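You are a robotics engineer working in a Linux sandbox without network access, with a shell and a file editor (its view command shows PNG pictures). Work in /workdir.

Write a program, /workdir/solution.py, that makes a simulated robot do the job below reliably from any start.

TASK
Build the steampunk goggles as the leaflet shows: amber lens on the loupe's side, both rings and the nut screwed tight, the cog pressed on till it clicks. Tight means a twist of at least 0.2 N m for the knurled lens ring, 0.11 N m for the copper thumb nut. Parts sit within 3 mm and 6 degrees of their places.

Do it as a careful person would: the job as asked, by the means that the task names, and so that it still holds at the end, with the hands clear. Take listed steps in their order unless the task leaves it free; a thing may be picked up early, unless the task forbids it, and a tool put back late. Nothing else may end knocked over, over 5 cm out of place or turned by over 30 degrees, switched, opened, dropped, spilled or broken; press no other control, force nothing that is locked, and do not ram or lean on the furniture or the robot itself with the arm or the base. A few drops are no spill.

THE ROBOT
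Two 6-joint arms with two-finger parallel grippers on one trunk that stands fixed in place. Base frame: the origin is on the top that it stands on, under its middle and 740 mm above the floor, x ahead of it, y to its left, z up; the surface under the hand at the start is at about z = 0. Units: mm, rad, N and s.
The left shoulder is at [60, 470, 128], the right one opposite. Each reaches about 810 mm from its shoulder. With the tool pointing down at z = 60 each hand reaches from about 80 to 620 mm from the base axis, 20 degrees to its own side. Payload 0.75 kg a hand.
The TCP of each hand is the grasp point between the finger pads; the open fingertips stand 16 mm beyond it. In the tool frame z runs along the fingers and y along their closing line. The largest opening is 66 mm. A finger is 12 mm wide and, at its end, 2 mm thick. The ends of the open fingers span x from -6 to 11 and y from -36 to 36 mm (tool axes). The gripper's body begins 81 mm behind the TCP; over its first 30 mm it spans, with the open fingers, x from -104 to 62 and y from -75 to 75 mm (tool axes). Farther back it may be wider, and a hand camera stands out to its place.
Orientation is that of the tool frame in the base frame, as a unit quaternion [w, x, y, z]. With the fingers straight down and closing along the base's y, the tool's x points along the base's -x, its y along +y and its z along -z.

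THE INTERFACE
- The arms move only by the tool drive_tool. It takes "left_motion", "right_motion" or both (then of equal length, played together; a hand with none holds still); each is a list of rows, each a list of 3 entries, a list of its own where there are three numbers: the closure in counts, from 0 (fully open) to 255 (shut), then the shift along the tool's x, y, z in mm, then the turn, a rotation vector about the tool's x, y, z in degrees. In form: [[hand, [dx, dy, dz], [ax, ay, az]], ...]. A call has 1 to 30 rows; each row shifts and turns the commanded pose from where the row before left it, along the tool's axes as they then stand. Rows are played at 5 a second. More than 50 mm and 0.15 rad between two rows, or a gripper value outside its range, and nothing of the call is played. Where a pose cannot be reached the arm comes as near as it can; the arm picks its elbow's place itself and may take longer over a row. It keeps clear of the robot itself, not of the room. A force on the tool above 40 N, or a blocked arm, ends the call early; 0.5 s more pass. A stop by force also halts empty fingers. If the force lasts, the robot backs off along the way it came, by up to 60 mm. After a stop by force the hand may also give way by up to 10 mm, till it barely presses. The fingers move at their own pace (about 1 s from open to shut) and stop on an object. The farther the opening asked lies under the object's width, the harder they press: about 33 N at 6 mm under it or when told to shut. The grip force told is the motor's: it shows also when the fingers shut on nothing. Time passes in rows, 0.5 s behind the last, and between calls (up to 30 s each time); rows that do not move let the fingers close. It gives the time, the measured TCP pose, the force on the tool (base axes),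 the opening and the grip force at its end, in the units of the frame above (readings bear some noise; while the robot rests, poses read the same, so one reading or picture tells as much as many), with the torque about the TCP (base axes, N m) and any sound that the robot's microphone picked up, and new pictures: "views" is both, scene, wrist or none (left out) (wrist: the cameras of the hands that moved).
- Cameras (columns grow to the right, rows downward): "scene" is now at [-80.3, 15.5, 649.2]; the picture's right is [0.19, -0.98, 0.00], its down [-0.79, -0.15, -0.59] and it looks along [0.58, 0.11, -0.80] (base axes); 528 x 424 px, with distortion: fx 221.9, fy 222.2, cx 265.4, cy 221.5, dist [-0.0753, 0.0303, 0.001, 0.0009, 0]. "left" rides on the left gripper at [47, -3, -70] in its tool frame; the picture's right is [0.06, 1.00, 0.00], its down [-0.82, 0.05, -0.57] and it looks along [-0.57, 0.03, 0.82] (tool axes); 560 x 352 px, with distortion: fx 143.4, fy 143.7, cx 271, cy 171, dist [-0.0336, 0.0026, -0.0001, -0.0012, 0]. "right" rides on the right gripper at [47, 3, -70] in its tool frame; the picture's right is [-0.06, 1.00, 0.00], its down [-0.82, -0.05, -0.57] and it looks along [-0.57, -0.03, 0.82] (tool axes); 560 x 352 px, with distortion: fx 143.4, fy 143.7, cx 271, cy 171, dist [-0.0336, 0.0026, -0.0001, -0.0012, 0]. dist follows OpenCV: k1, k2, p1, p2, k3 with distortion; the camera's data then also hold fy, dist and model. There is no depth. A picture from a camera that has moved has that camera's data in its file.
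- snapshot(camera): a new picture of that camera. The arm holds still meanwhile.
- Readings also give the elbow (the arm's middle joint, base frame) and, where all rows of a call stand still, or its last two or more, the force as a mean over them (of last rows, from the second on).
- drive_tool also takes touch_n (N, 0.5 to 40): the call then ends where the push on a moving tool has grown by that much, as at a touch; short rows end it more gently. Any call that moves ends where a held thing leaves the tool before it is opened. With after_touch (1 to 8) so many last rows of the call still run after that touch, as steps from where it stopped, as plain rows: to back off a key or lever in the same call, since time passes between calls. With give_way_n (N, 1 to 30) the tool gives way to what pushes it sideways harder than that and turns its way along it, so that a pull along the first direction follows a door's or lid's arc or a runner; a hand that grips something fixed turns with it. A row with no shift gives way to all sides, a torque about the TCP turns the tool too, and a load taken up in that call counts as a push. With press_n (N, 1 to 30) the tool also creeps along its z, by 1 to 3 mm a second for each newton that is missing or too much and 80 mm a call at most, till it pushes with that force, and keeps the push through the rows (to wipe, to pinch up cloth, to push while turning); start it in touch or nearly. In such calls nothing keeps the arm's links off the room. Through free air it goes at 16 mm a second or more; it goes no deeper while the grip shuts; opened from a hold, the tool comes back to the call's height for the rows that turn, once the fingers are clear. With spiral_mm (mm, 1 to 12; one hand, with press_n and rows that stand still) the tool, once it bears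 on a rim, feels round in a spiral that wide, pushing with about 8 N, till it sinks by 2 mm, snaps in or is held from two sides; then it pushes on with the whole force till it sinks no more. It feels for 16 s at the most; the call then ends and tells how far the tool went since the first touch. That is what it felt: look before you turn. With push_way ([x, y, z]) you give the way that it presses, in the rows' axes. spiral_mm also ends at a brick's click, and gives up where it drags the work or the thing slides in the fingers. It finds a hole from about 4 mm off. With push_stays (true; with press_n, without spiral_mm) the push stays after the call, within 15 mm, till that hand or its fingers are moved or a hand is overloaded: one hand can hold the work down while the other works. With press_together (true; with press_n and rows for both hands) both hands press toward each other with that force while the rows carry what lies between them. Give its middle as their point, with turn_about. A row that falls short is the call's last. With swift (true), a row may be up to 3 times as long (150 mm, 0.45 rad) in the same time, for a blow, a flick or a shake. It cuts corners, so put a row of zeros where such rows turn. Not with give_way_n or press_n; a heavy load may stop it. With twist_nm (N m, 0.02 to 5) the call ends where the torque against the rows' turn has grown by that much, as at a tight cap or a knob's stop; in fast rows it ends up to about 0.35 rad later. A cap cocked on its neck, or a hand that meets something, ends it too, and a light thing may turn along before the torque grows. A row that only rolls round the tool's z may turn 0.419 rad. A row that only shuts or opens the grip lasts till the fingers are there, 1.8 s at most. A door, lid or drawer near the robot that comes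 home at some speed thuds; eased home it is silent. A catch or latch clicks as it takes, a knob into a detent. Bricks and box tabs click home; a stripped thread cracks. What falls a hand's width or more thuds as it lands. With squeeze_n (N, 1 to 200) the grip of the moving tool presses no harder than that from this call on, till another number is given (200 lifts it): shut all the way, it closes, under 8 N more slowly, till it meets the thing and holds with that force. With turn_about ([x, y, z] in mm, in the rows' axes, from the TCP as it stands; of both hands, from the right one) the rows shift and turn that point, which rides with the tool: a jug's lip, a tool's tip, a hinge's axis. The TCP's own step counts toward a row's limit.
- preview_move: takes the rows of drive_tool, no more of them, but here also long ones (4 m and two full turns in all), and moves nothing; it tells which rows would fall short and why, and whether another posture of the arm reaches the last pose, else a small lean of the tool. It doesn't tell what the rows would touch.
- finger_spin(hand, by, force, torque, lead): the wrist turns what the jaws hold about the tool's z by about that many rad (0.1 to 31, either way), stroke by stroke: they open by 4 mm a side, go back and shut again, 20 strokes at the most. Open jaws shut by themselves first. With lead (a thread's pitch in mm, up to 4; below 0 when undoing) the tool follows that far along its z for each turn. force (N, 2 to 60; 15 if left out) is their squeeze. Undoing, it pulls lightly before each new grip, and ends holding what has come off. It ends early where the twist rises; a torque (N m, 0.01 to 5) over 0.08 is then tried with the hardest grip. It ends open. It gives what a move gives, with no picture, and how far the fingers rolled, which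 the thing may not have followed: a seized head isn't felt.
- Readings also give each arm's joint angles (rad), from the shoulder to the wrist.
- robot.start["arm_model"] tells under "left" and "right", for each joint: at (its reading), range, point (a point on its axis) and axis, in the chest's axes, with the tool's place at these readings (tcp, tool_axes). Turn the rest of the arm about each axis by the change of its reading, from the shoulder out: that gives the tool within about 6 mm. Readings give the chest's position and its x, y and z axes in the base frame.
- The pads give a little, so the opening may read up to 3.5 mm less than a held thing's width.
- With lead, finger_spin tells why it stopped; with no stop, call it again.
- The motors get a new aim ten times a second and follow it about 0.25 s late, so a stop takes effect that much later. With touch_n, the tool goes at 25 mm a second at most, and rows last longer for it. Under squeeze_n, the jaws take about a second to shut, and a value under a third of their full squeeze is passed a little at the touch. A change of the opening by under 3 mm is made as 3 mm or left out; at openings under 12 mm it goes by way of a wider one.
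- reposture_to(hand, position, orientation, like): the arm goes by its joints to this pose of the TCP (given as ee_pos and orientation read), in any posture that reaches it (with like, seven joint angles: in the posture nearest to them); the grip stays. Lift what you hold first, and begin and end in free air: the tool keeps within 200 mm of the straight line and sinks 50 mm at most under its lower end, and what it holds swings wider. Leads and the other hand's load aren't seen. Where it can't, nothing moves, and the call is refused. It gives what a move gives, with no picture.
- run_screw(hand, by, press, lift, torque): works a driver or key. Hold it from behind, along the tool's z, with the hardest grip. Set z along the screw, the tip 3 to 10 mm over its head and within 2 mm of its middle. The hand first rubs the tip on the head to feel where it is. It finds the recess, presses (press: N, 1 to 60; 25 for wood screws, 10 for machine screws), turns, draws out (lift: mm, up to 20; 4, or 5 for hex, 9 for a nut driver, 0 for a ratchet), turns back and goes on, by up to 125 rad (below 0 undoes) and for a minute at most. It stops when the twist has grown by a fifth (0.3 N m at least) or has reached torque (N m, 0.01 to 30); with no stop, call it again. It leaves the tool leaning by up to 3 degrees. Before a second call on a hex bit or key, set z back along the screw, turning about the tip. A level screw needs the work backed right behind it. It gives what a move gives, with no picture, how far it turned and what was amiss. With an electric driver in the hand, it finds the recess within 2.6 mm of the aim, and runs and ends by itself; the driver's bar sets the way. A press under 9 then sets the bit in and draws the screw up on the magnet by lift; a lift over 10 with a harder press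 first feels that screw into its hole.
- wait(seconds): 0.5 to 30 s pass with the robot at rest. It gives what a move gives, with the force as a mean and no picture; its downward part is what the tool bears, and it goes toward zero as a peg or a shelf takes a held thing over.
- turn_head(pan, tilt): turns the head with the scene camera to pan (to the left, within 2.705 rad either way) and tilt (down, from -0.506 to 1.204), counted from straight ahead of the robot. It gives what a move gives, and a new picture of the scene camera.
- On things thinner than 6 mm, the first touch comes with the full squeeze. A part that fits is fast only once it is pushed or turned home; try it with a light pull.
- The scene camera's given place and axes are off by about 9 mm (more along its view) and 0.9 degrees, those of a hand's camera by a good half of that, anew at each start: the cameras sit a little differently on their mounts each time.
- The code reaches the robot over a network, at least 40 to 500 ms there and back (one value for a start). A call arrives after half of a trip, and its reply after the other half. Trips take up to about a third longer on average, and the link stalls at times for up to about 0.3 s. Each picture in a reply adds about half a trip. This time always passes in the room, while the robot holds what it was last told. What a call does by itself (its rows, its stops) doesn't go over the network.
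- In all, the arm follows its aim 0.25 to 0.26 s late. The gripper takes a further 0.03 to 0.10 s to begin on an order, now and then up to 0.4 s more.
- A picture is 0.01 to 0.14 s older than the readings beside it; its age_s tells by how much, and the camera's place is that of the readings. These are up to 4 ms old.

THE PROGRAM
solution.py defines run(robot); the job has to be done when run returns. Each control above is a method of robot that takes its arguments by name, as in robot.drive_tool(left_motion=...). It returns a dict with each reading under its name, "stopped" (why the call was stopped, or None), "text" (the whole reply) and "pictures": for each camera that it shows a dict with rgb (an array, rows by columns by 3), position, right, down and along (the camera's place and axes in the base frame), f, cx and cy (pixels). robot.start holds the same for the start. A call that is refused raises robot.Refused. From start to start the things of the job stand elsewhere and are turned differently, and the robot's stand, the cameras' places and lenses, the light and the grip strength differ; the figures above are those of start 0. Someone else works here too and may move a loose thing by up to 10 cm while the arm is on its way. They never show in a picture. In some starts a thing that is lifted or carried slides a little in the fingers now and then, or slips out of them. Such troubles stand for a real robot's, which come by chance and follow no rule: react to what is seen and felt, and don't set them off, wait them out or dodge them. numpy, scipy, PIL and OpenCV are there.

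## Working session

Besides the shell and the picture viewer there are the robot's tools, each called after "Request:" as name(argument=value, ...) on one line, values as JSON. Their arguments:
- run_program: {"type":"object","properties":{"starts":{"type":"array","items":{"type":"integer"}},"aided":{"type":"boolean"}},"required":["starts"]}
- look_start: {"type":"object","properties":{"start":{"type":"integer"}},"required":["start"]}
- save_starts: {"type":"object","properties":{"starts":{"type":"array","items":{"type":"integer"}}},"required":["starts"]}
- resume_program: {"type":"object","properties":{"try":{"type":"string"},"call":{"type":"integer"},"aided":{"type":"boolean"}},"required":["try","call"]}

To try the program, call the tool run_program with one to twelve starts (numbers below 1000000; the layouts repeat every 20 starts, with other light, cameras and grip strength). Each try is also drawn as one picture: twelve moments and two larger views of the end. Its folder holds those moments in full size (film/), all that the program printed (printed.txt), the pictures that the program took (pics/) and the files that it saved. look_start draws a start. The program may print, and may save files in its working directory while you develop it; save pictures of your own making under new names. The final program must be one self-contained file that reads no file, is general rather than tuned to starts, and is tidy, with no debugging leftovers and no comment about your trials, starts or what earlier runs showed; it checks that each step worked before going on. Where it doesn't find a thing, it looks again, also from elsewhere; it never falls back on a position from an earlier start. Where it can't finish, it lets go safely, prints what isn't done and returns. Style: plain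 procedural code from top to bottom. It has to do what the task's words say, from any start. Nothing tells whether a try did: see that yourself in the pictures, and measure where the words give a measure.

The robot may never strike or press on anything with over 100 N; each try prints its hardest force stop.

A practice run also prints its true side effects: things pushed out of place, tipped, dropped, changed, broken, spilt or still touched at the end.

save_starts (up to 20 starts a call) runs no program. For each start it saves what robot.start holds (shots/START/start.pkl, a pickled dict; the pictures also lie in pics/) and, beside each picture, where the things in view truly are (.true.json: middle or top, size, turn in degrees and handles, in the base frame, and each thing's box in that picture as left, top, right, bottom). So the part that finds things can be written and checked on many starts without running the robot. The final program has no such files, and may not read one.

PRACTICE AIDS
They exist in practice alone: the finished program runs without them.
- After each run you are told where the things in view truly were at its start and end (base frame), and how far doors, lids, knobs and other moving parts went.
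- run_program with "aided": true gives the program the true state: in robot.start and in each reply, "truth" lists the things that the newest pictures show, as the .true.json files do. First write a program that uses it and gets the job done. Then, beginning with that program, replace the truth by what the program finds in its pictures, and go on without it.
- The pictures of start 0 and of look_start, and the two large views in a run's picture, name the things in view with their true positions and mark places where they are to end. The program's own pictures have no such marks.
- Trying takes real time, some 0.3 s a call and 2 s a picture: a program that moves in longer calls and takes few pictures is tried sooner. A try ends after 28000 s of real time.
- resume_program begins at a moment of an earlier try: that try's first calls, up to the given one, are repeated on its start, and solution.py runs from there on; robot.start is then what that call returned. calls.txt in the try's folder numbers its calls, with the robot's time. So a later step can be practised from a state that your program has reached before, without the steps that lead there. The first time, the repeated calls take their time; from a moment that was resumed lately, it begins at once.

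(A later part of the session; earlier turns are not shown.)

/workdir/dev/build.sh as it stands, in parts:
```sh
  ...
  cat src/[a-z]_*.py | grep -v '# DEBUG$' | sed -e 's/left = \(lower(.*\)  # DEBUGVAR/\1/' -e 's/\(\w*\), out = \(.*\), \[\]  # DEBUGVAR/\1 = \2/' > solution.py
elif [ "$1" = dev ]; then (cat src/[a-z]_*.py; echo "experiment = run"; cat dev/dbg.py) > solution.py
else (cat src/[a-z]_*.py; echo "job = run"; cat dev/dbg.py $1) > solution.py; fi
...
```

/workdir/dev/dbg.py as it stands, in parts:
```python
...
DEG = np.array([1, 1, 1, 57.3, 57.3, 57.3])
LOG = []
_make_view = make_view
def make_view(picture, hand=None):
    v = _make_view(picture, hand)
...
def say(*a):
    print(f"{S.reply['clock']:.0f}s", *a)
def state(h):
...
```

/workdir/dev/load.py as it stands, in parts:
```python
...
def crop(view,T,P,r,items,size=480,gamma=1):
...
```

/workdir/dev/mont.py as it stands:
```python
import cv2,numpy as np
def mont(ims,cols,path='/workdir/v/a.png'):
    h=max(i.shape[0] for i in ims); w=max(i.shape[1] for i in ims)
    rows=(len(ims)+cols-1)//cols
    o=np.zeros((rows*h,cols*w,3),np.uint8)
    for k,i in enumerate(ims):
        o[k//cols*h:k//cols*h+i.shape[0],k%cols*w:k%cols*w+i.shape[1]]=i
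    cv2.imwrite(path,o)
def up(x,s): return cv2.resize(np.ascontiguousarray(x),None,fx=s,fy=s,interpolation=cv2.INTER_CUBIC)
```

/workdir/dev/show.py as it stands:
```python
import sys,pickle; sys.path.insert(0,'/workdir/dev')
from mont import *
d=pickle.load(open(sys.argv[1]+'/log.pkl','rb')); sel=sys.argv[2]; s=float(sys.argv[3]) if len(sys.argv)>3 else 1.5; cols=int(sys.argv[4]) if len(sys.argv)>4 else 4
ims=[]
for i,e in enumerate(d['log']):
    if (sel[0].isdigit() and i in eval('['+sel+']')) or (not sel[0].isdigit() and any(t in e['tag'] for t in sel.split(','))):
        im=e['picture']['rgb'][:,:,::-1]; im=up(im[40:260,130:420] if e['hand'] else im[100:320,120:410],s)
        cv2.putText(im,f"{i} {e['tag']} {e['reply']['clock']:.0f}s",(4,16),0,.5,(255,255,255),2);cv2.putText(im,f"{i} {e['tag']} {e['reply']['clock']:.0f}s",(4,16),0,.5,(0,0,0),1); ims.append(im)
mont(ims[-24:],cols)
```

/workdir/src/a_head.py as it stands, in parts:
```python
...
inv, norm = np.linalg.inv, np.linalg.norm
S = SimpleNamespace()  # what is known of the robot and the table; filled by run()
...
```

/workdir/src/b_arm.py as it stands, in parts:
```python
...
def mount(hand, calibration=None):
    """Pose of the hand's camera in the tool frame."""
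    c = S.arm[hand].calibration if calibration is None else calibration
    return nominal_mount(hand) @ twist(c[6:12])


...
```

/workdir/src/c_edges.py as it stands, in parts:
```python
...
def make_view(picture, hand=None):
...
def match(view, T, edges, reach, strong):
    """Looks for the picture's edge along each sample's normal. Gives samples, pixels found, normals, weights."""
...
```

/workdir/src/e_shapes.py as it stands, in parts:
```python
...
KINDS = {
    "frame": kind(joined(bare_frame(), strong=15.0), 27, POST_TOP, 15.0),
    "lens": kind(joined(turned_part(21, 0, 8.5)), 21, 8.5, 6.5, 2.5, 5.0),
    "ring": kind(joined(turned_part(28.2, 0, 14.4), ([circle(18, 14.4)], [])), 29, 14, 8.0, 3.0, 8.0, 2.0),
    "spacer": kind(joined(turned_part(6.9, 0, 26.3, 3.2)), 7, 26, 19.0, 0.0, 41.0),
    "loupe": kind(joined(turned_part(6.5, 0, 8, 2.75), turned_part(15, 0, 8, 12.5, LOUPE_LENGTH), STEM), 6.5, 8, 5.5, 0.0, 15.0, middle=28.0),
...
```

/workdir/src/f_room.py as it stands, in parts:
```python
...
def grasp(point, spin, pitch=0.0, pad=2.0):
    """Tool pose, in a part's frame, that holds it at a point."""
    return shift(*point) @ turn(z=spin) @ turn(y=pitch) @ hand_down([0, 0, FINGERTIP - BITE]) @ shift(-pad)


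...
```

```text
1347s FOUND {'fra': (222, 31, 10, 0), 'cog': (288, -83, 10, 0)}
1347s PLAN frame right 4.2 [241.  28.  10.] 0.0
1364s frame seen [ 0.04 -0.19  0.4  -0.13 -0.23 -0.03] 0.54
1378s  gripped [-0.05  0.3  -0.05] F[ 1.5  3.3 -0.3] M[-0.07  0.01  0.01] w54.1 g32.7 []
1380s  held frame [-37.68   0.42  29.39] [-0.44  0.34 -0.28 -0.2   3.29  0.37] [0.53 0.54]
1384s  held frame [-35.89   0.5   31.51] [ 0.19  0.52 -0.6  -0.58  6.9   0.7 ] [0.28 0.54]
1398s  set down 0.7 F[-0.5 -2.1  3.5] M[-0.02 -0.11  0.17] w53.8 g32.0 []
1405s  frame 0.6 [-0.28 -0.15  0.6  -0.09 -0.02 -0.36] 0.56
1405s PLAN cog right 1.1 seat 0.0
1421s cog seen [-0.11 -0.13 -0.35  0.15  0.25  0.  ] 0.59
1430s  gripped [-0.79  0.06 -1.23] F[-4.3 -6.1  2.1] M[ 0.01 -0.05  0.05] w12.5 g32.8 []
1431s  held cog [-2.67  0.12 16.99] [-5.13  0.15 -2.78 -0.04 -3.    0.62] [0.23 0.56]
1439s  held cog [-2.06  0.04 17.01] [ 0.61 -0.06  0.01  0.    0.08  0.17] [0.44 0.44]
1439s  frame 0.6 [-0.54 -1.01  0.51  0.01 -0.14 -0.18] 0.61
1444s  held cog [-1.91  0.08 17.02] [ 0.75 -0.04  0.01 -0.01  0.2   0.09] [0.43 0.36]
1444s  frame 0.6 [-0.18  0.39  0.63  0.03  0.06  0.11] 0.42
1444s  frame 2 [-0.22  0.43  0.59  0.07  0.04  0.1 ] 0.42
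1444s  frame 5 [-0.04 -0.12  1.34 -0.1   0.02  0.3 ] 0.42
1450s  hover [-0.38 -0.44 -0.49]
1460s  lowered -0.0 [-0.53  0.04  0.  ] F[ -3.7 -11.1   6.2] M[ 0.19 -0.02  0.07] w12.5 g32.9 []
1467s  press 7:10.6/-0.1 10:13.1/-0.1 13:16.7/-0.2 16:18.4/-1.4heard: snap
1472s  frame 0.6 [-0.14 -0.93  0.82 -0.13  0.12  0.15] 0.45
1472s  frame 2 [-0.15 -1.02  0.9  -0.18  0.13  0.18] 0.45
1472s  frame 5 [-0.08 -1.27  1.26 -0.22  0.15  0.26] 0.45
1472s  seated cog [ 0.42 -0.35 -0.36 -0.5  -1.24  0.  ] 0.54
The goggles are built.

start 209: the program ran to its end; ended at 1267 s after 728 calls; force stops 0; side effects: none; picture: runs/024_start209/film.png
truly, at the start (base frame, mm): goggle frame middle [192.0, -67.0, 38.0], turned -147.0 degrees; green goggle lens middle [200.0, 124.0, 14.0], turned 6.0 degrees; amber goggle lens middle [120.0, 155.0, 14.0], turned -90.0 degrees; black loupe spacer middle [279.0, -205.0, 13.0], turned -169.0 degrees; swing loupe middle [159.0, -241.0, 13.0], turned 154.0 degrees; knurled lens ring middle [206.0, 278.0, 16.0], turned 103.0 degrees; knurled lens ring middle [81.0, 232.0, 16.0], turned -40.0 degrees; copper thumb nut middle [308.0, -312.0, 7.0], turned -98.0 degrees; silver brow cog middle [115.0, -183.0, 16.0], turned -23.0 degrees; goggles leaflet middle [457.0, -78.0, 133.0], turned -85.0 degrees; goggles project board middle [170.0, -25.0, 11.0], turned -90.0 degrees
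truly, at the end (base frame, mm): goggle frame middle [228.0, -12.0, 37.0], turned -89.0 degrees; green goggle lens middle [229.0, 178.0, 14.0], turned 10.0 degrees; amber goggle lens middle [190.0, 126.0, 14.0], turned 167.0 degrees; black loupe spacer middle [279.0, -205.0, 13.0], turned -169.0 degrees; swing loupe middle [159.0, -241.0, 13.0], turned 154.0 degrees; knurled lens ring middle [206.0, 278.0, 16.0], turned 103.0 degrees; knurled lens ring middle [318.0, 217.0, 7.0], turned 2.0 degrees; copper thumb nut middle [308.0, -312.0, 7.0], turned -98.0 degrees; silver brow cog middle [115.0, -183.0, 16.0], turned -23.0 degrees; art brush middle [482.0, 640.0, 125.0], turned -176.0 degrees; art brush middle [475.0, 649.0, 126.0], turned -162.0 degrees; tall glass middle [497.0, 653.0, 75.0], turned 90.0 degrees; ball of twine middle [495.0, -705.0, 35.0], turned 90.0 degrees; goggles leaflet middle [457.0, -78.0, 133.0], turned -85.0 degrees
t': (309, -303, 0, 0), 'cog': (116, -173, 9, 0)}
Looking again: the frame is not found.
1163s TROUBLE the frame is not found
1253s     frame [229.57  -2.02   8.91] 0.23 0.13
1253s     frame [229.53  -2.05   8.93] 0.28 0.13
1253s     frame [230.98 -30.56   7.57] 0.18 0.13
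1253s     frame [230.05 -30.56   7.8 ] 0.21 0.13
1253s     frame [283.64 220.61   5.18] 0.07 0.06
1253s     frame [277.92 229.26   5.72] 0.09 0.04
1253s     amber lens [192.42 108.14   8.32] 0.47 0.27
1253s     amber lens [312.73 200.34   0.73] 0.29 0.01
1253s     amber lens [247.55 -70.37  20.35] 0.24 0.02
1253s     amber lens [ 290.34 -206.3     7.54] 0.2 -0.0
1253s     green lens [231.33 160.37   9.05] 0.5 0.35
1253s     green lens [211.36 144.84   9.1 ] 0.08 0.0
1253s     green lens [211.69 191.66   9.15] 0.05 -0.06
1253s     green lens [ 289.76 -207.03    6.75] 0.2 -0.0
1253s     first ring [321.22 199.24  -0.71] 0.59 0.27
1253s     first ring [208.62 261.06   8.29] 0.68 0.18
1253s     first ring [233.31 -42.06   8.49] 0.27 0.12
1253s     second ring [208.61 261.05   8.29] 0.68 0.18
1253s     second ring [231.32 -43.18  10.24] 0.31 0.11
1253s     second ring [231.42   8.82   9.89] 0.3 0.1
1253s     second ring [233.27 -42.     8.61] 0.27 0.12
1253s     nut [ 308.95 -302.78    0.4 ] 0.72 0.3
1253s     nut [209.65  31.84  19.26] 0.27 0.03
1253s     nut [235.04 -21.04  17.05] 0.35 0.01
1253s     nut [  -1.59 -366.     13.6 ] 0.29 -0.0
1253s     loupe [ 185.1  -243.3     9.76] 0.42 0.26
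1253s     loupe [ 165.39 -181.29    9.07] 0.27 0.2
1253s     loupe [ 108.7  -255.86    9.88] 0.25 0.2
1253s     spacer [ 280.89 -196.12    0.04] 0.7 0.33
1253s     spacer [ 135.92 -507.52    6.13] 0.23 0.04
1253s     spacer [ 154.08 -407.62    6.01] 0.1 -0.0
1253s     spacer [ -12.17 -380.08    4.01] 0.24 0.01
1253s     cog [ 117.16 -175.04    9.96] 0.33 0.24
1253s     cog [ 586.92 -354.99    8.14] 0.07 0.13
1253s     cog [600.18 365.3   -0.13] 0.17 0.0
1253s     cog [  -0.77 -351.97    9.17] 0.33 0.0
1253s FOUND {'fra': None, 'amb': (192, 108, 10, 0), 'gre': (231, 161, 9, 0), 'fir': (321, 199, 0, 0), 'sec': (209, 261, 9, 0), 'spa': (281, -196, 0, 0), 'lou': (185, -243, 9, 0), 'nut': (309, -303, 0, 0), 'cog': (117, -175, 9, 0)}
Looking again: the frame is not found.
1253s TROUBLE the frame is not found
Not done: fit the amber lens, fit the green lens, fit the first ring, fit the second ring, screw the second ring, screw the first ring, fit the spacer, fit the loupe, fit the nut, screw the nut, fit the cog

start 213: the program ran to its end; ended at 1362 s after 980 calls; force stops 0; side effects: none; picture: runs/024_start213/film.png
truly, at the start (base frame, mm): goggle frame middle [170.0, -25.0, 38.0], turned -90.0 degrees; green goggle lens middle [250.0, -2.0, 14.0], turned -93.0 degrees; amber goggle lens middle [156.0, 136.0, 14.0], turned 25.0 degrees; black loupe spacer middle [244.0, -172.0, 22.0], turned -104.0 degrees; swing loupe middle [151.0, -324.0, 13.0], turned 93.0 degrees; knurled lens ring middle [271.0, 277.0, 13.0], turned 166.0 degrees; knurled lens ring middle [53.0, 271.0, 13.0], turned 63.0 degrees; copper thumb nut middle [311.0, -286.0, 7.0], turned -145.0 degrees; silver brow cog middle [108.0, -66.0, 17.0], turned 96.0 degrees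; goggles leaflet middle [462.0, -69.0, 133.0], turned -93.0 degrees; goggles project board middle [170.0, -25.0, 11.0], turned -90.0 degrees
truly, at the end (base frame, mm): goggle frame middle [228.0, 34.0, 37.0], turned -89.0 degrees; green goggle lens middle [228.0, 74.0, 40.0], turned -110.0 degrees; amber goggle lens middle [229.0, -5.0, 40.0], turned 42.0 degrees; black loupe spacer middle [251.0, -47.0, 36.0], turned 121.0 degrees; swing loupe middle [239.0, -23.0, 53.0], turned 116.0 degrees; knurled lens ring middle [229.0, -6.0, 41.0], turned -57.0 degrees; knurled lens ring middle [228.0, 74.0, 41.0], turned 168.0 degrees; copper thumb nut middle [252.0, -47.0, 64.0], turned 162.0 degrees; silver brow cog middle [243.0, 35.0, 46.0], turned 43.0 degrees; tall glass middle [497.0, 653.0, 75.0], turned 90.0 degrees; ball of twine middle [495.0, -705.0, 35.0], turned 90.0 degrees; goggles leaflet middle [462.0, -69.0, 133.0], turned -93.0 degrees
6 -303.9    -0.39] 0.08 0.03
1238s     frame [ 500.94 -301.05   -1.05] 0.07 0.06
1238s     frame [215.32  31.76  10.84] 0.35 0.11
1238s     frame [215.32  31.78  10.79] 0.54 0.11
1238s     frame [216.04  -4.17  10.14] 0.12 0.05
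1238s     frame [225.97  -3.76   9.5 ] 0.12 0.05
1238s     cog [109.39 -74.54   8.77] 0.42 0.2
1238s     cog [ 586.09 -320.9     9.02] 0.08 -0.08
1238s     cog [ 601.44 -523.14    0.06] 0.19 0.0
1238s     cog [ 573.41 -327.33   11.54] 0.06 0.06
1238s FOUND {'fra': (215, 32, 10, 0), 'cog': (109, -75, 9, 0)}
1238s PLAN frame left 4.7 [228.  28.   9.] 0.0
1257s frame seen [-0.05 -0.14  0.35 -0.04 -0.27  0.01] 0.48
1262s  gripped [-0.31 -0.27  0.11] F[-2.6  4.4  1.5] M[-0.13  0.05  0.13] w53.4 g30.3 []
1264s  held frame [-37.41  -0.13  29.57] [ 0.31 -0.19 -0.12  0.46  3.13 -0.24] [0.39 0.43]
1267s  held frame [-34.56  -0.1   30.55] [ 1.96 -0.   -1.68  0.9   6.85 -0.23] [0.22 0.44]
1274s  set down 2.5 F[-3.   6.7  4.7] M[-0.2   0.1   0.09] w53.4 g30.1 []
1279s  frame 0.6 [ 1.05 -0.63  1.41  0.31  0.51  0.6 ] 0.44
1279s  frame 2 [ 1.13 -0.7   1.33  0.29  0.43  0.66] 0.44
1279s  frame 5 [ 1.14 -0.71  1.33  0.28  0.42  0.66] 0.44
1279s PLAN cog right 3.6 seat 0.4
1297s cog seen [-2.16  2.38  0.23 -0.06  0.36 -0.01] 0.44
1303s  gripped [ 0.19  0.26 -0.74] F[ 1.1 -0.3  0.1] M[0.06 0.04 0.04] w12.9 g30.0 []
1304s  held cog [ 3.36 -0.02 21.7 ] [-2.87  0.04 -0.02  0.    0.   -0.  ] [0.39 0.43]
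1308s  held cog [ 7.26 -0.02 21.74] [ 1.04  0.03  0.01 -0.   -0.12  0.02] [0.37 0.41]
1308s  frame 0.6 [ 0.5  -0.24  1.59  0.21  0.17 -0.69] 0.54
1317s  held cog [ 7.4  -0.05 21.74] [ 1.19  0.    0.01  0.01 -0.11 -0.03] [0.25 0.32]
1317s  frame 0.6 [-1.01  0.41  1.16  0.14  0.05  0.49] 0.48
1317s  frame 2 [-1.07  0.46  1.35  0.35  0.12  0.49] 0.5
1324s  hover [-0.06  0.54  0.23]
1332s  lowered 2.8 [-0.16  0.1  -2.79] F[0.4 1.  9.1] M[-0.12 -0.07  0.1 ] w12.9 g30.4 []
1333s  held cog [ 3.13 -0.11 21.22] [-2.67 -0.03 -0.69  0.01 -2.67 -0.39] [0.27 0.38]
1333s  frame 0.6 [0.06 0.43 0.88 0.08 0.06 0.08] 0.5
1336s  hover [-0.13 -0.35 -0.97]
1342s  lowered -1.2 [-0.69  0.2   1.22] F[-1.5 -3.6  2.6] M[-0.18 -0.05  0.09] w12.9 g29.7 []
1348s  press 7:8.2/-0.4 10:10.1/-0.5 13:11.8/-0.6 16:16.5/-2.1heard: snap
1353s  frame 0.6 [ 0.84  0.4   1.94  0.27  0.05 -0.19] 0.44
1353s  frame 2 [ 0.98  0.47  1.84  0.3  -0.05 -0.29] 0.44
1353s  frame 5 [ 0.97  0.46  1.87  0.31 -0.04 -0.28] 0.44
1353s  seated cog [ 0.64  0.5  -0.27 -0.68  0.59 -0.02] 0.43
The goggles are built.

start 216: the program ran to its end; ended at 2277 s after 1410 calls; force stops 0; side effects: none; picture: runs/024_start216/film.png
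truly, at the start (base frame, mm): goggle frame middle [249.0, -129.0, 38.0], turned 138.0 degrees; green goggle lens middle [335.0, 98.0, 10.0], turned 179.0 degrees; amber goggle lens middle [170.0, 155.0, 14.0], turned -90.0 degrees; black loupe spacer middle [318.0, 8.0, 22.0], turned 60.0 degrees; swing loupe middle [197.0, -308.0, 13.0], turned 131.0 degrees; knurled lens ring middle [287.0, 238.0, 16.0], turned -90.0 degrees; knurled lens ring middle [137.0, 246.0, 16.0], turned 149.0 degrees; copper thumb nut middle [296.0, -347.0, 11.0], turned 2.0 degrees; silver brow cog middle [110.0, -239.0, 11.0], turned -130.0 degrees; goggles project board middle [220.0, -25.0, 11.0], turned -90.0 degrees; goggles leaflet middle [515.0, -62.0, 133.0], turned -93.0 degrees
truly, at the end (base frame, mm): goggle frame middle [229.0, 28.0, 38.0], turned -100.0 degrees; green goggle lens middle [236.0, 69.0, 41.0], turned -136.0 degrees; amber goggle lens middle [222.0, -10.0, 41.0], turned -112.0 degrees; black loupe spacer middle [237.0, -56.0, 37.0], turned 87.0 degrees; swing loupe middle [230.0, -29.0, 52.0], turned 104.0 degrees; knurled lens ring middle [222.0, -11.0, 41.0], turned 57.0 degrees; knurled lens ring middle [235.0, 68.0, 41.0], turned -47.0 degrees; copper thumb nut middle [368.0, -114.0, 11.0], turned 103.0 degrees; silver brow cog middle [108.0, -239.0, 11.0], turned -128.0 degrees; art brush middle [525.0, 649.0, 126.0], turned -162.0 degrees; art brush middle [532.0, 640.0, 125.0], turned -176.0 degrees; tall glass middle [547.0, 653.0, 75.0], turned 90.0 degrees; ball of twine middle [545.0, -705.0, 35.0], turned 90.0 degrees
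w0.0 g23.1 []
Looking again: the fingers missed the nut.
1956s TROUBLE the fingers missed the nut
2049s     frame [235.    38.05  10.77] 0.32 0.15
2049s     frame [234.82  38.09  10.66] 0.46 0.15
2049s     frame [237.8  117.61  11.06] 0.17 0.05
2049s     frame [242.32 117.57  11.09] 0.18 0.05
2049s     frame [234.82  52.42  10.64] 0.11 0.11
2049s     frame [236.98  52.94  10.55] 0.16 0.11
2049s     frame [234.98  38.06  10.78] 0.32 0.15
2049s     frame [234.84  38.1   10.65] 0.46 0.15
2049s     frame [242.04   5.71   8.17] 0.11 0.07
2049s     frame [251.91  10.15   9.96] 0.12 0.04
2049s     cog [ 117.49 -226.63    0.06] 0.36 0.16
2049s     cog [169.47 444.73  11.04] 0.28 0.02
2049s     cog [123.49  73.15  18.66] 0.08 0.03
2049s     cog [169.73 436.8   11.98] 0.27 -0.01
2049s     cog [  76.59 -346.6     0.66] 0.34 0.0
2049s FOUND {'fra': (235, 38, 10, 0), 'cog': (116, -227, 0, 0)}
2085s hold 6.0 F[ 2.1 -4.2 14.5] M[-0.22  0.44  0.08] w0.0 g22.6 []
2097s  frame 0.6 [ 0.11  0.95  2.58 -0.68  0.18  0.01] 0.39
2097s  frame 2 [-0.03  1.11  2.34 -0.63  0.23  0.04] 0.38
2097s  frame 5 [ 0.42  0.98  2.83 -0.53 -0.12 -0.32] 0.39
2106s  regrip [ 0.   -0.22 -0.37] F[-2.5 -6.4  0.4] M[-0.08 -0.04  0.13] w0.0 g23.6 []
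Looking again: the fingers missed the nut.
2106s TROUBLE the fingers missed the nut
2200s     frame [235.02  39.1   10.74] 0.41 0.11
2200s     frame [234.85  39.13  10.72] 0.5 0.11
2200s     frame [244.08 118.66  10.93] 0.19 0.06
2200s     frame [245.46 118.43  10.73] 0.2 0.06
2200s     frame [250.18  53.66   9.4 ] 0.1 0.08
2200s     frame [244.42  62.08  10.3 ] 0.1 0.07
2200s     frame [235.04  39.1   10.74] 0.41 0.11
2200s     frame [234.84  39.14  10.72] 0.5 0.11
2200s     frame [244.15  13.78   9.15] 0.11 0.07
2200s     frame [244.06  21.29  10.5 ] 0.14 0.07
2200s     cog [ 115.71 -227.64   -0.12] 0.39 0.18
2200s     cog [157.72 436.04  -1.36] 0.28 0.02
2200s     cog [ 226.63 -147.68   19.99] 0.12 0.04
2200s     cog [170.85 442.57  11.78] 0.33 -0.0
2200s FOUND {'fra': (235, 39, 10, 0), 'cog': (116, -228, 0, 0)}
2236s hold 6.1 F[-0.4 -2.2 15.9] M[-0.28  0.43  0.15] w0.0 g20.9 []
2248s  frame 0.6 [-1.3   1.01  2.18 -0.68  0.18 -0.83] 0.4
2248s  frame 2 [-1.27  1.14  2.3  -0.58  0.07 -1.02] 0.4
2248s  frame 5 [-1.36  1.19  2.23 -0.53  0.18 -0.99] 0.4
2255s  regrip [-0.04 -0.71  0.34] F[-2.6 -7.6 -0.3] M[ 0.11 -0.08  0.11] w0.0 g23.2 []
Looking again: the fingers missed the nut.
2255s TROUBLE the fingers missed the nut
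Not done: screw the nut, fit the cog

start 219: the program ran to its end; ended at 1193 s after 870 calls; force stops 0; side effects: none; picture: runs/024_start219/film.png
truly, at the start (base frame, mm): goggle frame middle [282.0, -35.0, 37.0], turned 12.0 degrees; green goggle lens middle [330.0, 139.0, 11.0], turned 37.0 degrees; amber goggle lens middle [198.0, 78.0, 15.0], turned 140.0 degrees; black loupe spacer middle [327.0, -229.0, 13.0], turned 79.0 degrees; swing loupe middle [109.0, -216.0, 10.0], turned -39.0 degrees; knurled lens ring middle [327.0, 301.0, 12.0], turned -20.0 degrees; knurled lens ring middle [116.0, 168.0, 15.0], turned -4.0 degrees; copper thumb nut middle [330.0, -271.0, 9.0], turned -97.0 degrees; silver brow cog middle [150.0, -291.0, 16.0], turned -13.0 degrees; goggles project board middle [220.0, -25.0, 11.0], turned -90.0 degrees; goggles leaflet middle [521.0, -58.0, 133.0], turned -90.0 degrees
truly, at the end (base frame, mm): goggle frame middle [242.0, 2.0, 38.0], turned -93.0 degrees; green goggle lens middle [244.0, 42.0, 41.0], turned 99.0 degrees; amber goggle lens middle [240.0, -38.0, 41.0], turned 80.0 degrees; black loupe spacer middle [260.0, -82.0, 37.0], turned 118.0 degrees; swing loupe middle [249.0, -56.0, 54.0], turned 112.0 degrees; knurled lens ring middle [244.0, 41.0, 41.0], turned 65.0 degrees; knurled lens ring middle [240.0, -38.0, 41.0], turned -149.0 degrees; copper thumb nut middle [260.0, -82.0, 65.0], turned -98.0 degrees; silver brow cog middle [257.0, 1.0, 47.0], turned 17.0 degrees; art brush middle [525.0, 649.0, 126.0], turned -162.0 degrees; art brush middle [532.0, 640.0, 125.0], turned -176.0 degrees; tall glass middle [546.0, 654.0, 75.0], turned 90.0 degrees; ball of twine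 middle [545.0, -705.0, 35.0], turned 90.0 degrees
4
1028s   swing 0.0 -2.7 F[ 4.1  6.2 -1.2] M[ 0.15  0.09 -0.03] w28.4 g26.9 []
1030s   swing 1.7 -2.6 F[ 4.8  6.6 -2.9] M[ 0.12 -0.11  0.03] w28.4 g27.4 []
1031s   swing 3.4 -1.6 F[ 6.8 10.1 -0.9] M[0.1  0.08 0.18] w28.3 g26.9 []
1032s   swing 4.6 -0.1 F[ 6.1 11.3 -2.3] M[0.04 0.11 0.06] w28.4 g26.7 []
1040s  frame 0.6 [-1.71 -0.3   0.54  0.05 -0.39 -1.09] 0.52
1040s  loupe -2.5 [ 0.14  0.32 -0.48  0.04  0.22 -2.92] 0.48
1052s   swing 0.0 -3.7 F[ 6.4 12.2  0.4] M[-0.12  0.27 -0.03] w28.4 g27.1 []
1053s   swing 1.7 -3.2 F[ 7.  14.1 -0.2] M[-0.17  0.1   0.06] w28.4 g26.8 []
1054s   swing 3.4 -1.9 F[ 6.1 13.7  0.1] M[-0.1   0.11  0.08] w28.4 g27.4 []
1055s   swing 4.8 -0.1 F[ 6.9 14.1 -0.6] M[-0.14  0.12  0.16] w28.4 g26.8 []
Looking again: the loupe does not stay over the amber lens.
1060s TROUBLE the loupe does not stay over the amber lens
1136s     frame [241.7    9.46  10.61] 0.36 0.13
1136s     frame [241.52   9.51  10.6 ] 0.56 0.13
1136s     frame [249.34  -4.    10.84] 0.1 0.1
1136s     frame [252.77  -7.61   9.92] 0.12 0.09
1136s     frame [236.67 -70.46  10.67] 0.24 0.04
1136s     frame [236.1  -70.44  10.74] 0.19 0.04
1136s     frame [241.69   9.45  10.61] 0.36 0.13
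1136s     frame [241.51   9.5   10.6 ] 0.56 0.13
1136s     cog [ 151.37 -283.69    9.48] 0.5 0.24
1136s     cog [228.83 118.84   9.13] 0.2 0.01
1136s     cog [130.52  23.73   7.91] 0.1 0.06
1136s     cog [154.43 425.62  -0.32] 0.24 -0.02
1136s FOUND {'fra': (241, 9, 10, 0), 'cog': (152, -283, 9, 0)}
1136s PLAN cog right 0.5 seat 0.0
1151s cog seen [ 0.35  0.6   0.46  0.12 -0.25 -0.02] 0.47
1157s  gripped [ 0.52 -0.04  0.24] F[-1.2  0.5  4. ] M[ 0.02 -0.02 -0.04] w12.8 g27.2 []
1158s  held cog [ 0.93  0.01 19.92] [-1.23  0.02 -0.01 -0.01 -0.16  0.  ] [0.5  0.57]
1165s  held cog [ 0.87 -0.01 19.91] [-1.29  0.   -0.02  0.01 -0.1   0.  ] [0.62 0.64]
1165s  frame 0.6 [-0.31 -0.2   0.78  0.04 -0.13 -0.29] 0.66
1167s  held cog [ 0.91  0.07 19.92] [-1.29  0.08 -0.01  0.    0.13  0.01] [0.44 0.5 ]
1167s  frame 0.6 [-0.44 -0.08  0.22  0.03 -0.12 -0.06] 0.51
1170s  hover [ 0.08  0.47 -0.07]
1175s  lowered -2.0 [ 0.04 -0.31  2.03] F[-4.3 -8.6 -0.9] M[ 0.13 -0.11  0.08] w12.8 g26.8 []
1179s  press 7:9.4/-1.3 10:15.0/-1.5 13:17.7/-2.3heard: snap
1184s  frame 0.6 [ 0.36 -0.34  0.9   0.15 -0.21  0.36] 0.44
1184s  frame 2 [ 0.4  -0.26  0.8   0.11 -0.24  0.42] 0.44
1184s  frame 5 [ 0.38 -0.25  0.74  0.15 -0.25  0.36] 0.44
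1184s  seated cog [ 0.74  0.7   0.13  0.55 -0.97  0.  ] 0.44
The goggles are built.
```

```bash
cd /workdir; python3 - <<'EOF'
p='dev/dbg.py'; s=open(p).read()
s=s.replace("""    print(f"{S.reply['clock']:.0f}s", *a)""","""    print(f"{S.reply['clock']:.0f}s", *a, file=DBG, flush=True)""")
s=s.replace("LOG = []\n","LOG = []\nDBG = open('debug.txt', 'w')\n")
open(p,'w').write(s)
EOF
for r in runs/024_*; do cp $r/printed.txt $r/debug.txt; echo $r; grep TROUBLE $r/debug.txt | cut -c1-90 | sed 's/TROUBLE //' | awk '{t=$1; $1=""; if ($0!=l) printf "%s%s; ", t, $0; else printf "+"; l=$0} END {print ""}'; done
```

```text
runs/024_start200
295s the first ring is not where it was; 440s the second ring is not found; 561s the fingers do not get round the second ring; 1092s row 9 steps farther than a row can; nothing moved; 1101s the right hand was held up: out of reach; ++++++
runs/024_start201
1129s the fingers missed the cog; 1224s the cog is not where it was; 1373s the cog does not click onto its peg; +1647s the fingers missed the cog; 
runs/024_start202
176s the amber lens does not go onto its seat; ++++1161s the fingers do not get round the amber lens; +++++
runs/024_start203
1166s the loupe does not stay over the amber lens; 
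runs/024_start205
150s the green lens is not where it was; 1061s the fingers missed the cog; 
runs/024_start207
1253s the loupe does not stay over the amber lens; 
runs/024_start209
79s the amber lens is not found; 308s no hand can take the amber lens where it lies; 389s the frame is not found; 512s the frame is not where it was; ++885s the frame is not found; 993s the amber lens is not where it was; 1075s the frame is not found; ++
runs/024_start213
224s the spacer is not where it was; 1159s the loupe does not stay over the amber lens; 
runs/024_start216
797s the fingers missed the nut; ++++++++++
runs/024_start219
181s the green lens is not where it was; 1060s the loupe does not stay over the amber lens; 
```

```bash
cd /workdir; grep -v "^[0-9]*s     " runs/024_start202/debug.txt | head -42 | cut -c1-190
```

```text
65s FOUND {'fra': (213, 26, 10, 0), 'amb': (148, 210, 9, 0), 'gre': (365, -34, 0, 0), 'fir': (164, 291, 9, 0), 'sec': (302, 256, 9, 0), 'spa': (275, -33, 9, 0), 'lou': (171, -176, 9, 0), 'nu
65s PLAN amber lens left 1.0 seat 0.0
90s amber lens seen [-0.21  0.03  0.02  0.95  0.07 -0.  ] 0.72
98s  gripped [ 1.44  0.53 -0.56] F[-0.4 -0.8  3.8] M[ 0.02  0.19 -0.02] w40.5 g25.9 []
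99s  held amber lens [ 3.02  0.08 17.24] [ 1.16  0.07 -2.53 -0.17 -0.95 -0.21] [0.45 0.69]
105s  held amber lens [ 2.32  0.07 18.67] [  0.28  -0.01   1.32  -0.06 -11.64  -0.85] [0.67 0.78]
105s  frame 0.6 [-0.41 -1.   -0.44  0.06  0.01  0.08] 0.62
110s  held amber lens [ 2.25 -0.18 18.66] [-0.03 -0.24 -0.01 -0.01 -0.38 -0.26] [0.86 0.89]
110s  frame 0.6 [-0.1   0.94 -0.59  0.04  0.21 -0.09] 0.51
114s  hover [ 0.37 -0.36  0.27]
119s  lowered 4.1 [-0.19  0.3  -4.12] F[-5.6 15.6  9.6] M[-0.06 -0.21  0.23] w40.5 g25.5 []
120s  held amber lens [ 2.2  -0.13 18.67] [-0.07 -0.2  -0.   -0.02 -0.5  -0.25] [0.89 0.9 ]
120s  frame 0.6 [-0.17 -0.38 -0.32  0.07  0.2   0.02] 0.53
122s  hover [-0.01 -0.19  0.71]
126s  lowered 3.7 [-0.2   0.25 -3.66] F[-4.  11.6  9.3] M[-0.07 -0.11  0.11] w40.5 g26.2 []
130s  held amber lens [ 2.05 -0.2  18.67] [-0.22 -0.26  0.   -0.01 -0.41 -0.27] [0.86 0.88]
130s  frame 0.6 [ 0.23  0.01 -0.64 -0.01  0.1  -0.1 ] 0.46
130s  frame 2 [ 0.24  0.01 -0.65 -0.02  0.09 -0.11] 0.46
130s  frame 5 [ 0.24  0.01 -0.65 -0.02  0.09 -0.11] 0.46
138s  hover [0.38 0.07 0.21]
143s  lowered 4.2 [-0.01  0.81 -4.16] F[ 1.  -7.1 13.6] M[ 0.41 -0.16  0.15] w40.5 g26.3 []
148s  held amber lens [ 2.24 -0.2  18.66] [-0.03 -0.26 -0.01 -0.   -0.51 -0.26] [0.88 0.89]
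148s  frame 0.6 [-0.86 -1.32 -0.68 -0.02  0.03  1.38] 0.5
151s  hover [-0.47 -0.24  0.23]
155s  lowered 4.0 [-0.16  0.17 -3.95] F[ 3.7 -9.5 13.5] M[0.17 0.24 0.15] w40.3 g26.2 []
158s  held amber lens [ 2.08 -0.06 18.67] [-0.2  -0.13  0.   -0.02 -0.4  -0.17] [0.87 0.88]
158s  frame 0.6 [ 0.11  0.06 -0.25  0.07  0.07  0.09] 0.48
160s  hover [ 0.16 -0.46  0.56]
165s  lowered 3.9 [ 0.09  0.01 -3.85] F[ 3.4 -9.8 12.4] M[ 0.2  -0.03  0.18] w40.5 g25.5 []
167s  held amber lens [ 2.32 -0.12 18.66] [ 0.05 -0.19 -0.01 -0.02 -0.46 -0.22] [0.87 0.89]
167s  frame 0.6 [ 0.09  0.05 -0.33  0.12  0.14  0.14] 0.52
169s  hover [ 0.33 -0.45  0.33]
173s  lowered 4.0 [ 0.18 -0.22 -3.96] F[-3.4  6.4  9. ] M[ 0.2  -0.03  0.15] w40.5 g25.5 []
Looking again: the amber lens does not go onto its seat.
176s TROUBLE the amber lens does not go onto its seat
182s  held amber lens [ 0.26 -0.05 18.66] [-2.07 -0.11 -0.01  0.04  0.02 -0.04] [0.55 0.58]
189s  set down 4.7 F[-1.3  3.1  2.6] M[-0.15 -0.03  0.12] w40.5 g24.9 []
257s FOUND {'fra': (212, 24, 10, 0), 'amb': (148, 211, 9, 0), 'gre': (364, -34, 0, 0), 'fir': (302, 256, 9, 0), 'sec': (164, 290, 9, 0), 'spa': (276, -33, 9, 0), 'lou': (171, -176, 9, 0), 'n
257s PLAN amber lens left 1.0 seat 0.0
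278s amber lens seen [-0.39 -0.32 -0.09  0.85  0.12 -0.  ] 0.74
283s  gripped [-0.09 -0.25 -0.71] F[ 0.4 -1.9  7.2] M[ 0.18 -0.06  0.  ] w40.7 g25.9 []
284s  held amber lens [ 2.74  0.11 16.83] [ 0.62  0.08 -2.89 -0.15 -0.97  0.02] [0.45 0.71]
```

```bash
cd /workdir; python3 - <<'EOF'
import pickle
d=pickle.load(open('runs/024_start202/log.pkl','rb'))
print([(i,e['tag'],round(e['reply']['clock'])) for i,e in enumerate(d['log']) if e['tag']][:14])
EOF
python3 dev/show.py runs/024_start202 21,22,23,24,25,26 1.6 3
```

```text
[(21, 'amber lens take', 88), (22, 'amber lens take', 90), (23, 'amber lens take', 99), (24, 'amber lens put', 105), (25, 'amber lens put', 110), (26, 'amber lens put', 120), (27, 'amber lens put', 130), (28, 'amber lens put', 148), (29, 'amber lens put', 158), (30, 'amber lens put', 167), (31, 'amber lens down', 182), (53, 'amber lens take', 276), (54, 'amber lens take', 278), (55, 'amber lens take', 284)]
```

View /workdir/v/a.png

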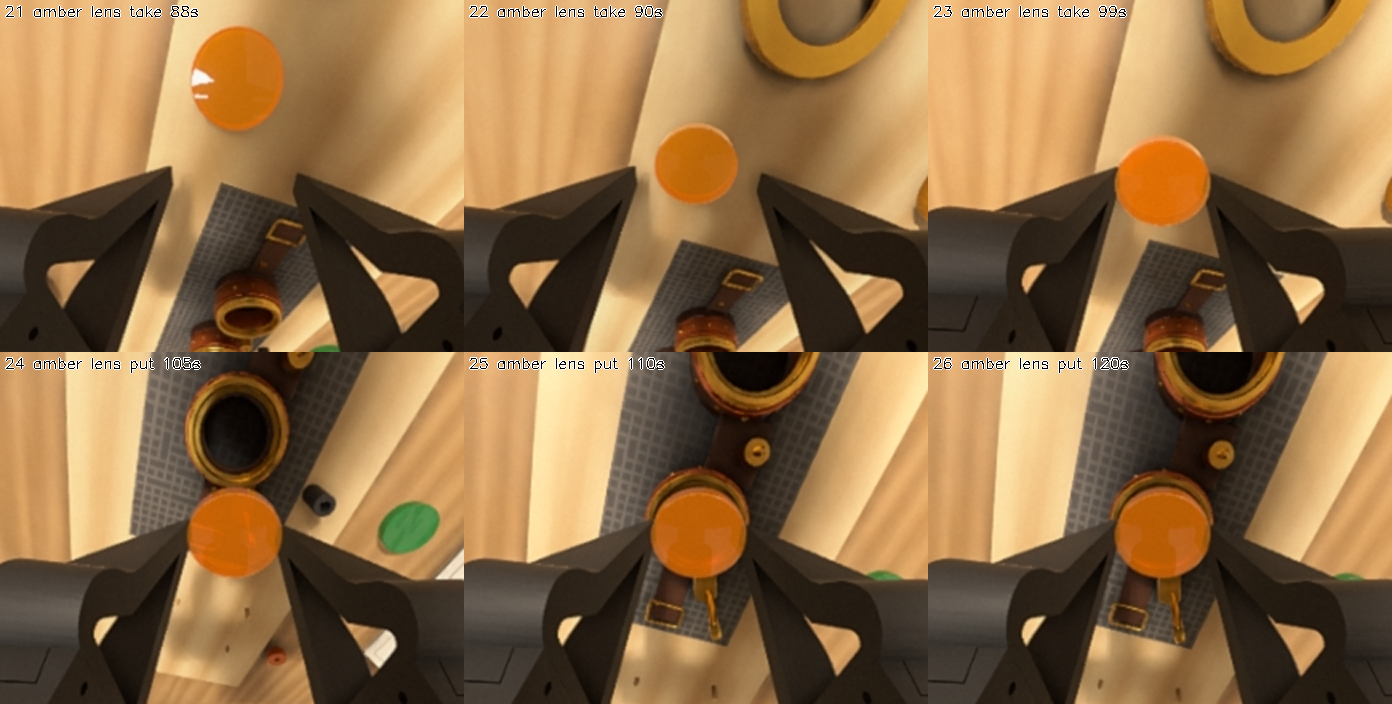

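```bash
cd /workdir; cat > dev/q1.py <<'EOF'
import re,sys,glob
import numpy as np
def nums(s): return [float(x) for x in re.findall(r'-?\d+\.?\d*(?:e-?\d+)?',s)]
for r in sorted(glob.glob(f'runs/{sys.argv[1]}_*')):
    out=[];cur=None
    for l in open(r+'/debug.txt'):
        w=l.split(None,1)
        if len(w)<2: continue
        t,x=w[0],w[1].strip()
        if x.startswith('PLAN'):
            m=re.match(r'PLAN (.*?) (left|right) ',x); cur=m[1]; 
            if any(k in cur for k in sys.argv[2].split(',')): out.append(f"\n  {t} {cur[:3]}.{m[2][0]} p{x.split()[-1]}")
            else: cur=None
        elif cur is None: continue
        elif x.startswith('gripped'): n=nums(x); out.append(f"grip z{n[2]:.1f} Fz{n[5]:.0f} w{n[9]}")
        elif x.startswith('held'): n=nums(x); out.append(f"[{n[0]:.1f} {n[2]:.1f} r{n[7]:.0f} q{n[9]:.2f}/{n[10]:.2f}]".replace('0.','.'))
        elif x.startswith('lowered'): out.append('L'+x.split()[1])
        elif x.startswith('set down'): out.append('D'+x.split()[2])
        elif x.startswith('seated'): n=nums(x); out.append(f"S({n[0]:.1f},{n[1]:.1f},{n[2]:.1f} q{n[-1]})")
        elif x.startswith('TROUBLE'): out.append('!'+x[8:40]); cur=None
    print(r[5:],' '.join(out)[:int(sys.argv[3]) if len(sys.argv)>3 else 9999])
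EOF
python3 dev/q1.py 024 lens 420
```

```text
024_start200 
  132s amb.l p0.4 grip z-0.0 Fz3 w40.5 [-1.4 2.8 r-0 q.84/.88] [-1.3 2.8 r-0 q.76/.79] [-1.5 2.8 r-0 q.79/.81] L-1.9 S(-0.1,-0.1,0.1 q0.91) 
  181s gre.r p0.0 grip z-0.6 Fz1 w40.5 [1.7 19.6 r0 q.73/.73] [1.8 19.6 r-0 q.61/.66] [3.1 19.6 r-15 q.44/.59] L1.6 [.2 2.8 r4 q.55/.72] L-1.5 S(-0.7,-1.2,-1.7 q0.67)
024_start201 
  123s amb.l p0.0 grip z0.4 Fz-0 w40.5 [3.0 18.5 r1 q.78/.79] [2.8 18.5 r-1 q.68/.75] [2.8 18.5 r-1 q.67/.73] L0.7 S(0.5,-0.4,0.3 q0.69) 
  188s gre.l p0.0 grip z0.2 Fz-0 w40.5 [2.8 18.8 r0 q.66/.66] [2.8 19.2 r-5 q.61/.74] [2.2 19.6 r-4 q.66/.81] L0.2 S(-1.1,0.1,-1.4 q0.89)
024_start202 
  65s amb.l p0.0 grip z-0.6 Fz4 w40.5 [3.0 17.2 r-1 q.45/.69] [2.3 18.7 r-12 q.67/.78] [2.2 18.7 r-0 q.86/.89] L4.1 [2.2 18.7 r-0 q.89/.90] L3.7 [2.0 18.7 r-0 q.86/.88] L4.2 [2.2 18.7 r-1 q.88/.89] L4.0 [2.1 18.7 r-0 q.87/.88] L3.9 [2.3 18.7 r-0 q.87/.89] L4.0 !the amber lens does not go onto  
  257s amb.l p0.0 grip z-0.7 Fz7 w40.7 [2.7 16.8 r-1 q.45/.71] [1.7 18.8 r-13 q.66/.82] [1.7 18.8 r-0 q.81/.84] L3.4 [1.6 1
024_start203 
  130s amb.l p0.0 grip z-0.8 Fz1 w40.2 [1.2 19.8 r-0 q.67/.68] [1.2 19.8 r-0 q.62/.62] [-.0 21.7 r-13 q.64/.80] L-2.2 S(-0.9,1.4,-1.3 q0.56) 
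  188s gre.l p0.0 grip z1.0 Fz4 w40.3 [2.0 18.4 r-0 q.80/.81] [1.7 22.7 r-2 q.34/.70] [1.8 22.6 r-1 q.64/.64] L-1.6 S(-1.3,-0.6,-0.7 q0.79)
024_start205 
  66s amb.l p0.0 grip z0.3 Fz4 w40.3 [1.6 19.6 r-1 q.83/.87] [1.8 19.0 r-2 q.72/.81] [1.0 2.3 r-10 q.75/.83] L-1.1 S(-0.2,-0.0,-1.5 q0.9) 
  142s gre.l p0.0 !the green lens is not where it w 
  220s gre.l p0.0 grip z0.2 Fz1 w40.5 [1.4 18.8 r-1 q.87/.87] [1.5 18.8 r-1 q.75/.82] [1.3 18.7 r-1 q.71/.75] L1.0 S(-0.9,-0.1,0.6 q0.68)
024_start207 
  158s amb.l p0.4 grip z-0.2 Fz4 w40.3 [-2.1 2.9 r-0 q.77/.79] [-2.2 2.9 r-0 q.82/.88] [-2.3 2.9 r-0 q.89/.90] L-1.6 S(-0.2,0.1,-0.2 q0.84) 
  208s gre.l p0.0 grip z0.2 Fz4 w40.3 [.1 19.1 r-1 q.65/.66] [.2 19.0 r-1 q.62/.68] [-1.2 2.9 r-16 q.64/.79] L-2.3 S(-1.8,2.2,-1.4 q0.58)
024_start209 
  168s gre.l p0.0 grip z-0.1 Fz4 w40.2 [.9 19.3 r-1 q.66/.66] [1.1 19.3 r-0 q.81/.81] D0.2 
  472s amb.l p0.2 grip z0.7 Fz5 w40.6 [.5 19.1 r-1 q.82/.86] [.8 18.2 r-1 q.68/.79] !the frame is not where it was 
  612s amb.l p0.2 grip z0.4 Fz6 w40.6 [.1 19.6 r-2 q.79/.87] [.2 19.0 r0 q.64/.74] !the frame is not where it was 
  743s amb.l p0.2 grip z-0.6 Fz0 w40.2 [.1 2.1 r-0 q.82/.82] [.1 19.9 r-1 q.72/.76] !the frame i
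024_start213 
  67s gre.l p0.0 grip z-0.0 Fz0 w40.2 [2.5 18.6 r-0 q.76/.75] [2.5 18.6 r0 q.84/.83] D0.4 
  166s amb.l p0.0 grip z-0.0 Fz4 w40.2 [2.9 19.0 r-0 q.70/.71] [3.0 19.0 r-0 q.72/.74] [3.0 19.0 r-1 q.70/.70] L-0.1 S(-1.1,0.6,1.0 q0.65) 
  294s gre.l p0.0 grip z0.9 Fz4 w40.6 [1.1 18.5 r-0 q.84/.84] [1.2 18.5 r-0 q.77/.78] [1.0 18.5 r-1 q.76/.77] L1.0 S(0.1,0.3,-0.9 q0.65)
024_start216 
  136s amb.l p0.0 grip z0.9 Fz4 w40.2 [1.4 18.4 r-1 q.67/.68] [.8 19.6 r-11 q.63/.73] [.6 19.6 r-0 q.76/.74] L-1.0 S(0.5,0.1,-1.0 q0.75) 
  192s gre.l p0.0 grip z1.0 Fz-1 w40.4 [1.3 18.6 r-1 q.69/.75] [1.0 19.7 r-13 q.55/.80] [.9 19.6 r-1 q.79/.82] L-0.4 S(-0.1,-0.0,-0.7 q0.82)
024_start219 
  122s amb.l p0.0 grip z-0.8 Fz-0 w40.3 [1.4 22.6 r-12 q.72/.80] [1.7 22.6 r-0 q.79/.83] [1.5 22.6 r0 q.78/.78] L-1.6 S(0.1,-0.3,-1.1 q0.83) 
  171s gre.l p0.01 !the green lens is not where it w 
  247s gre.l p0.2 grip z-0.1 Fz3 w40.3 [.2 19.9 r0 q.75/.75] [.5 19.8 r-0 q.78/.78] [.4 19.1 r-3 q.58/.68] L0.8 S(-0.5,-0.5,-0.4 q0.66)
```

```bash
cd /workdir; cat > dev/q2.py <<'EOF'
exec(open('/workdir/dev/load.py').read())
ims=[]
for run,tagk in (('024_start202','amber lens'),('024_start216','amber lens'),('024_start207','green lens'),('024_start201','amber lens')):
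    d=pickle.load(open(f'runs/{run}/log.pkl','rb'))
    for k,v in d['state'].items(): setattr(S,k,v)
    idx=[i for i,e in enumerate(d['log']) if e['tag'].startswith(tagk)][2:5]
    for i in idx:
        e=d['log'][i]; S.reply=e['reply']; S.arm[e['hand']].calibration=e['calibration']; v=make_view(e['picture'],e['hand'])
        v.pose=mount(e['hand'])
        T=inv(grasp([0,0,6.5],0))
        ims.append(crop(v,T,[0,0,4],27,[(KINDS['lens'].shape,T)],400))
mont(ims,3)
EOF
python3 dev/q2.py
```

```text
(no output)
```

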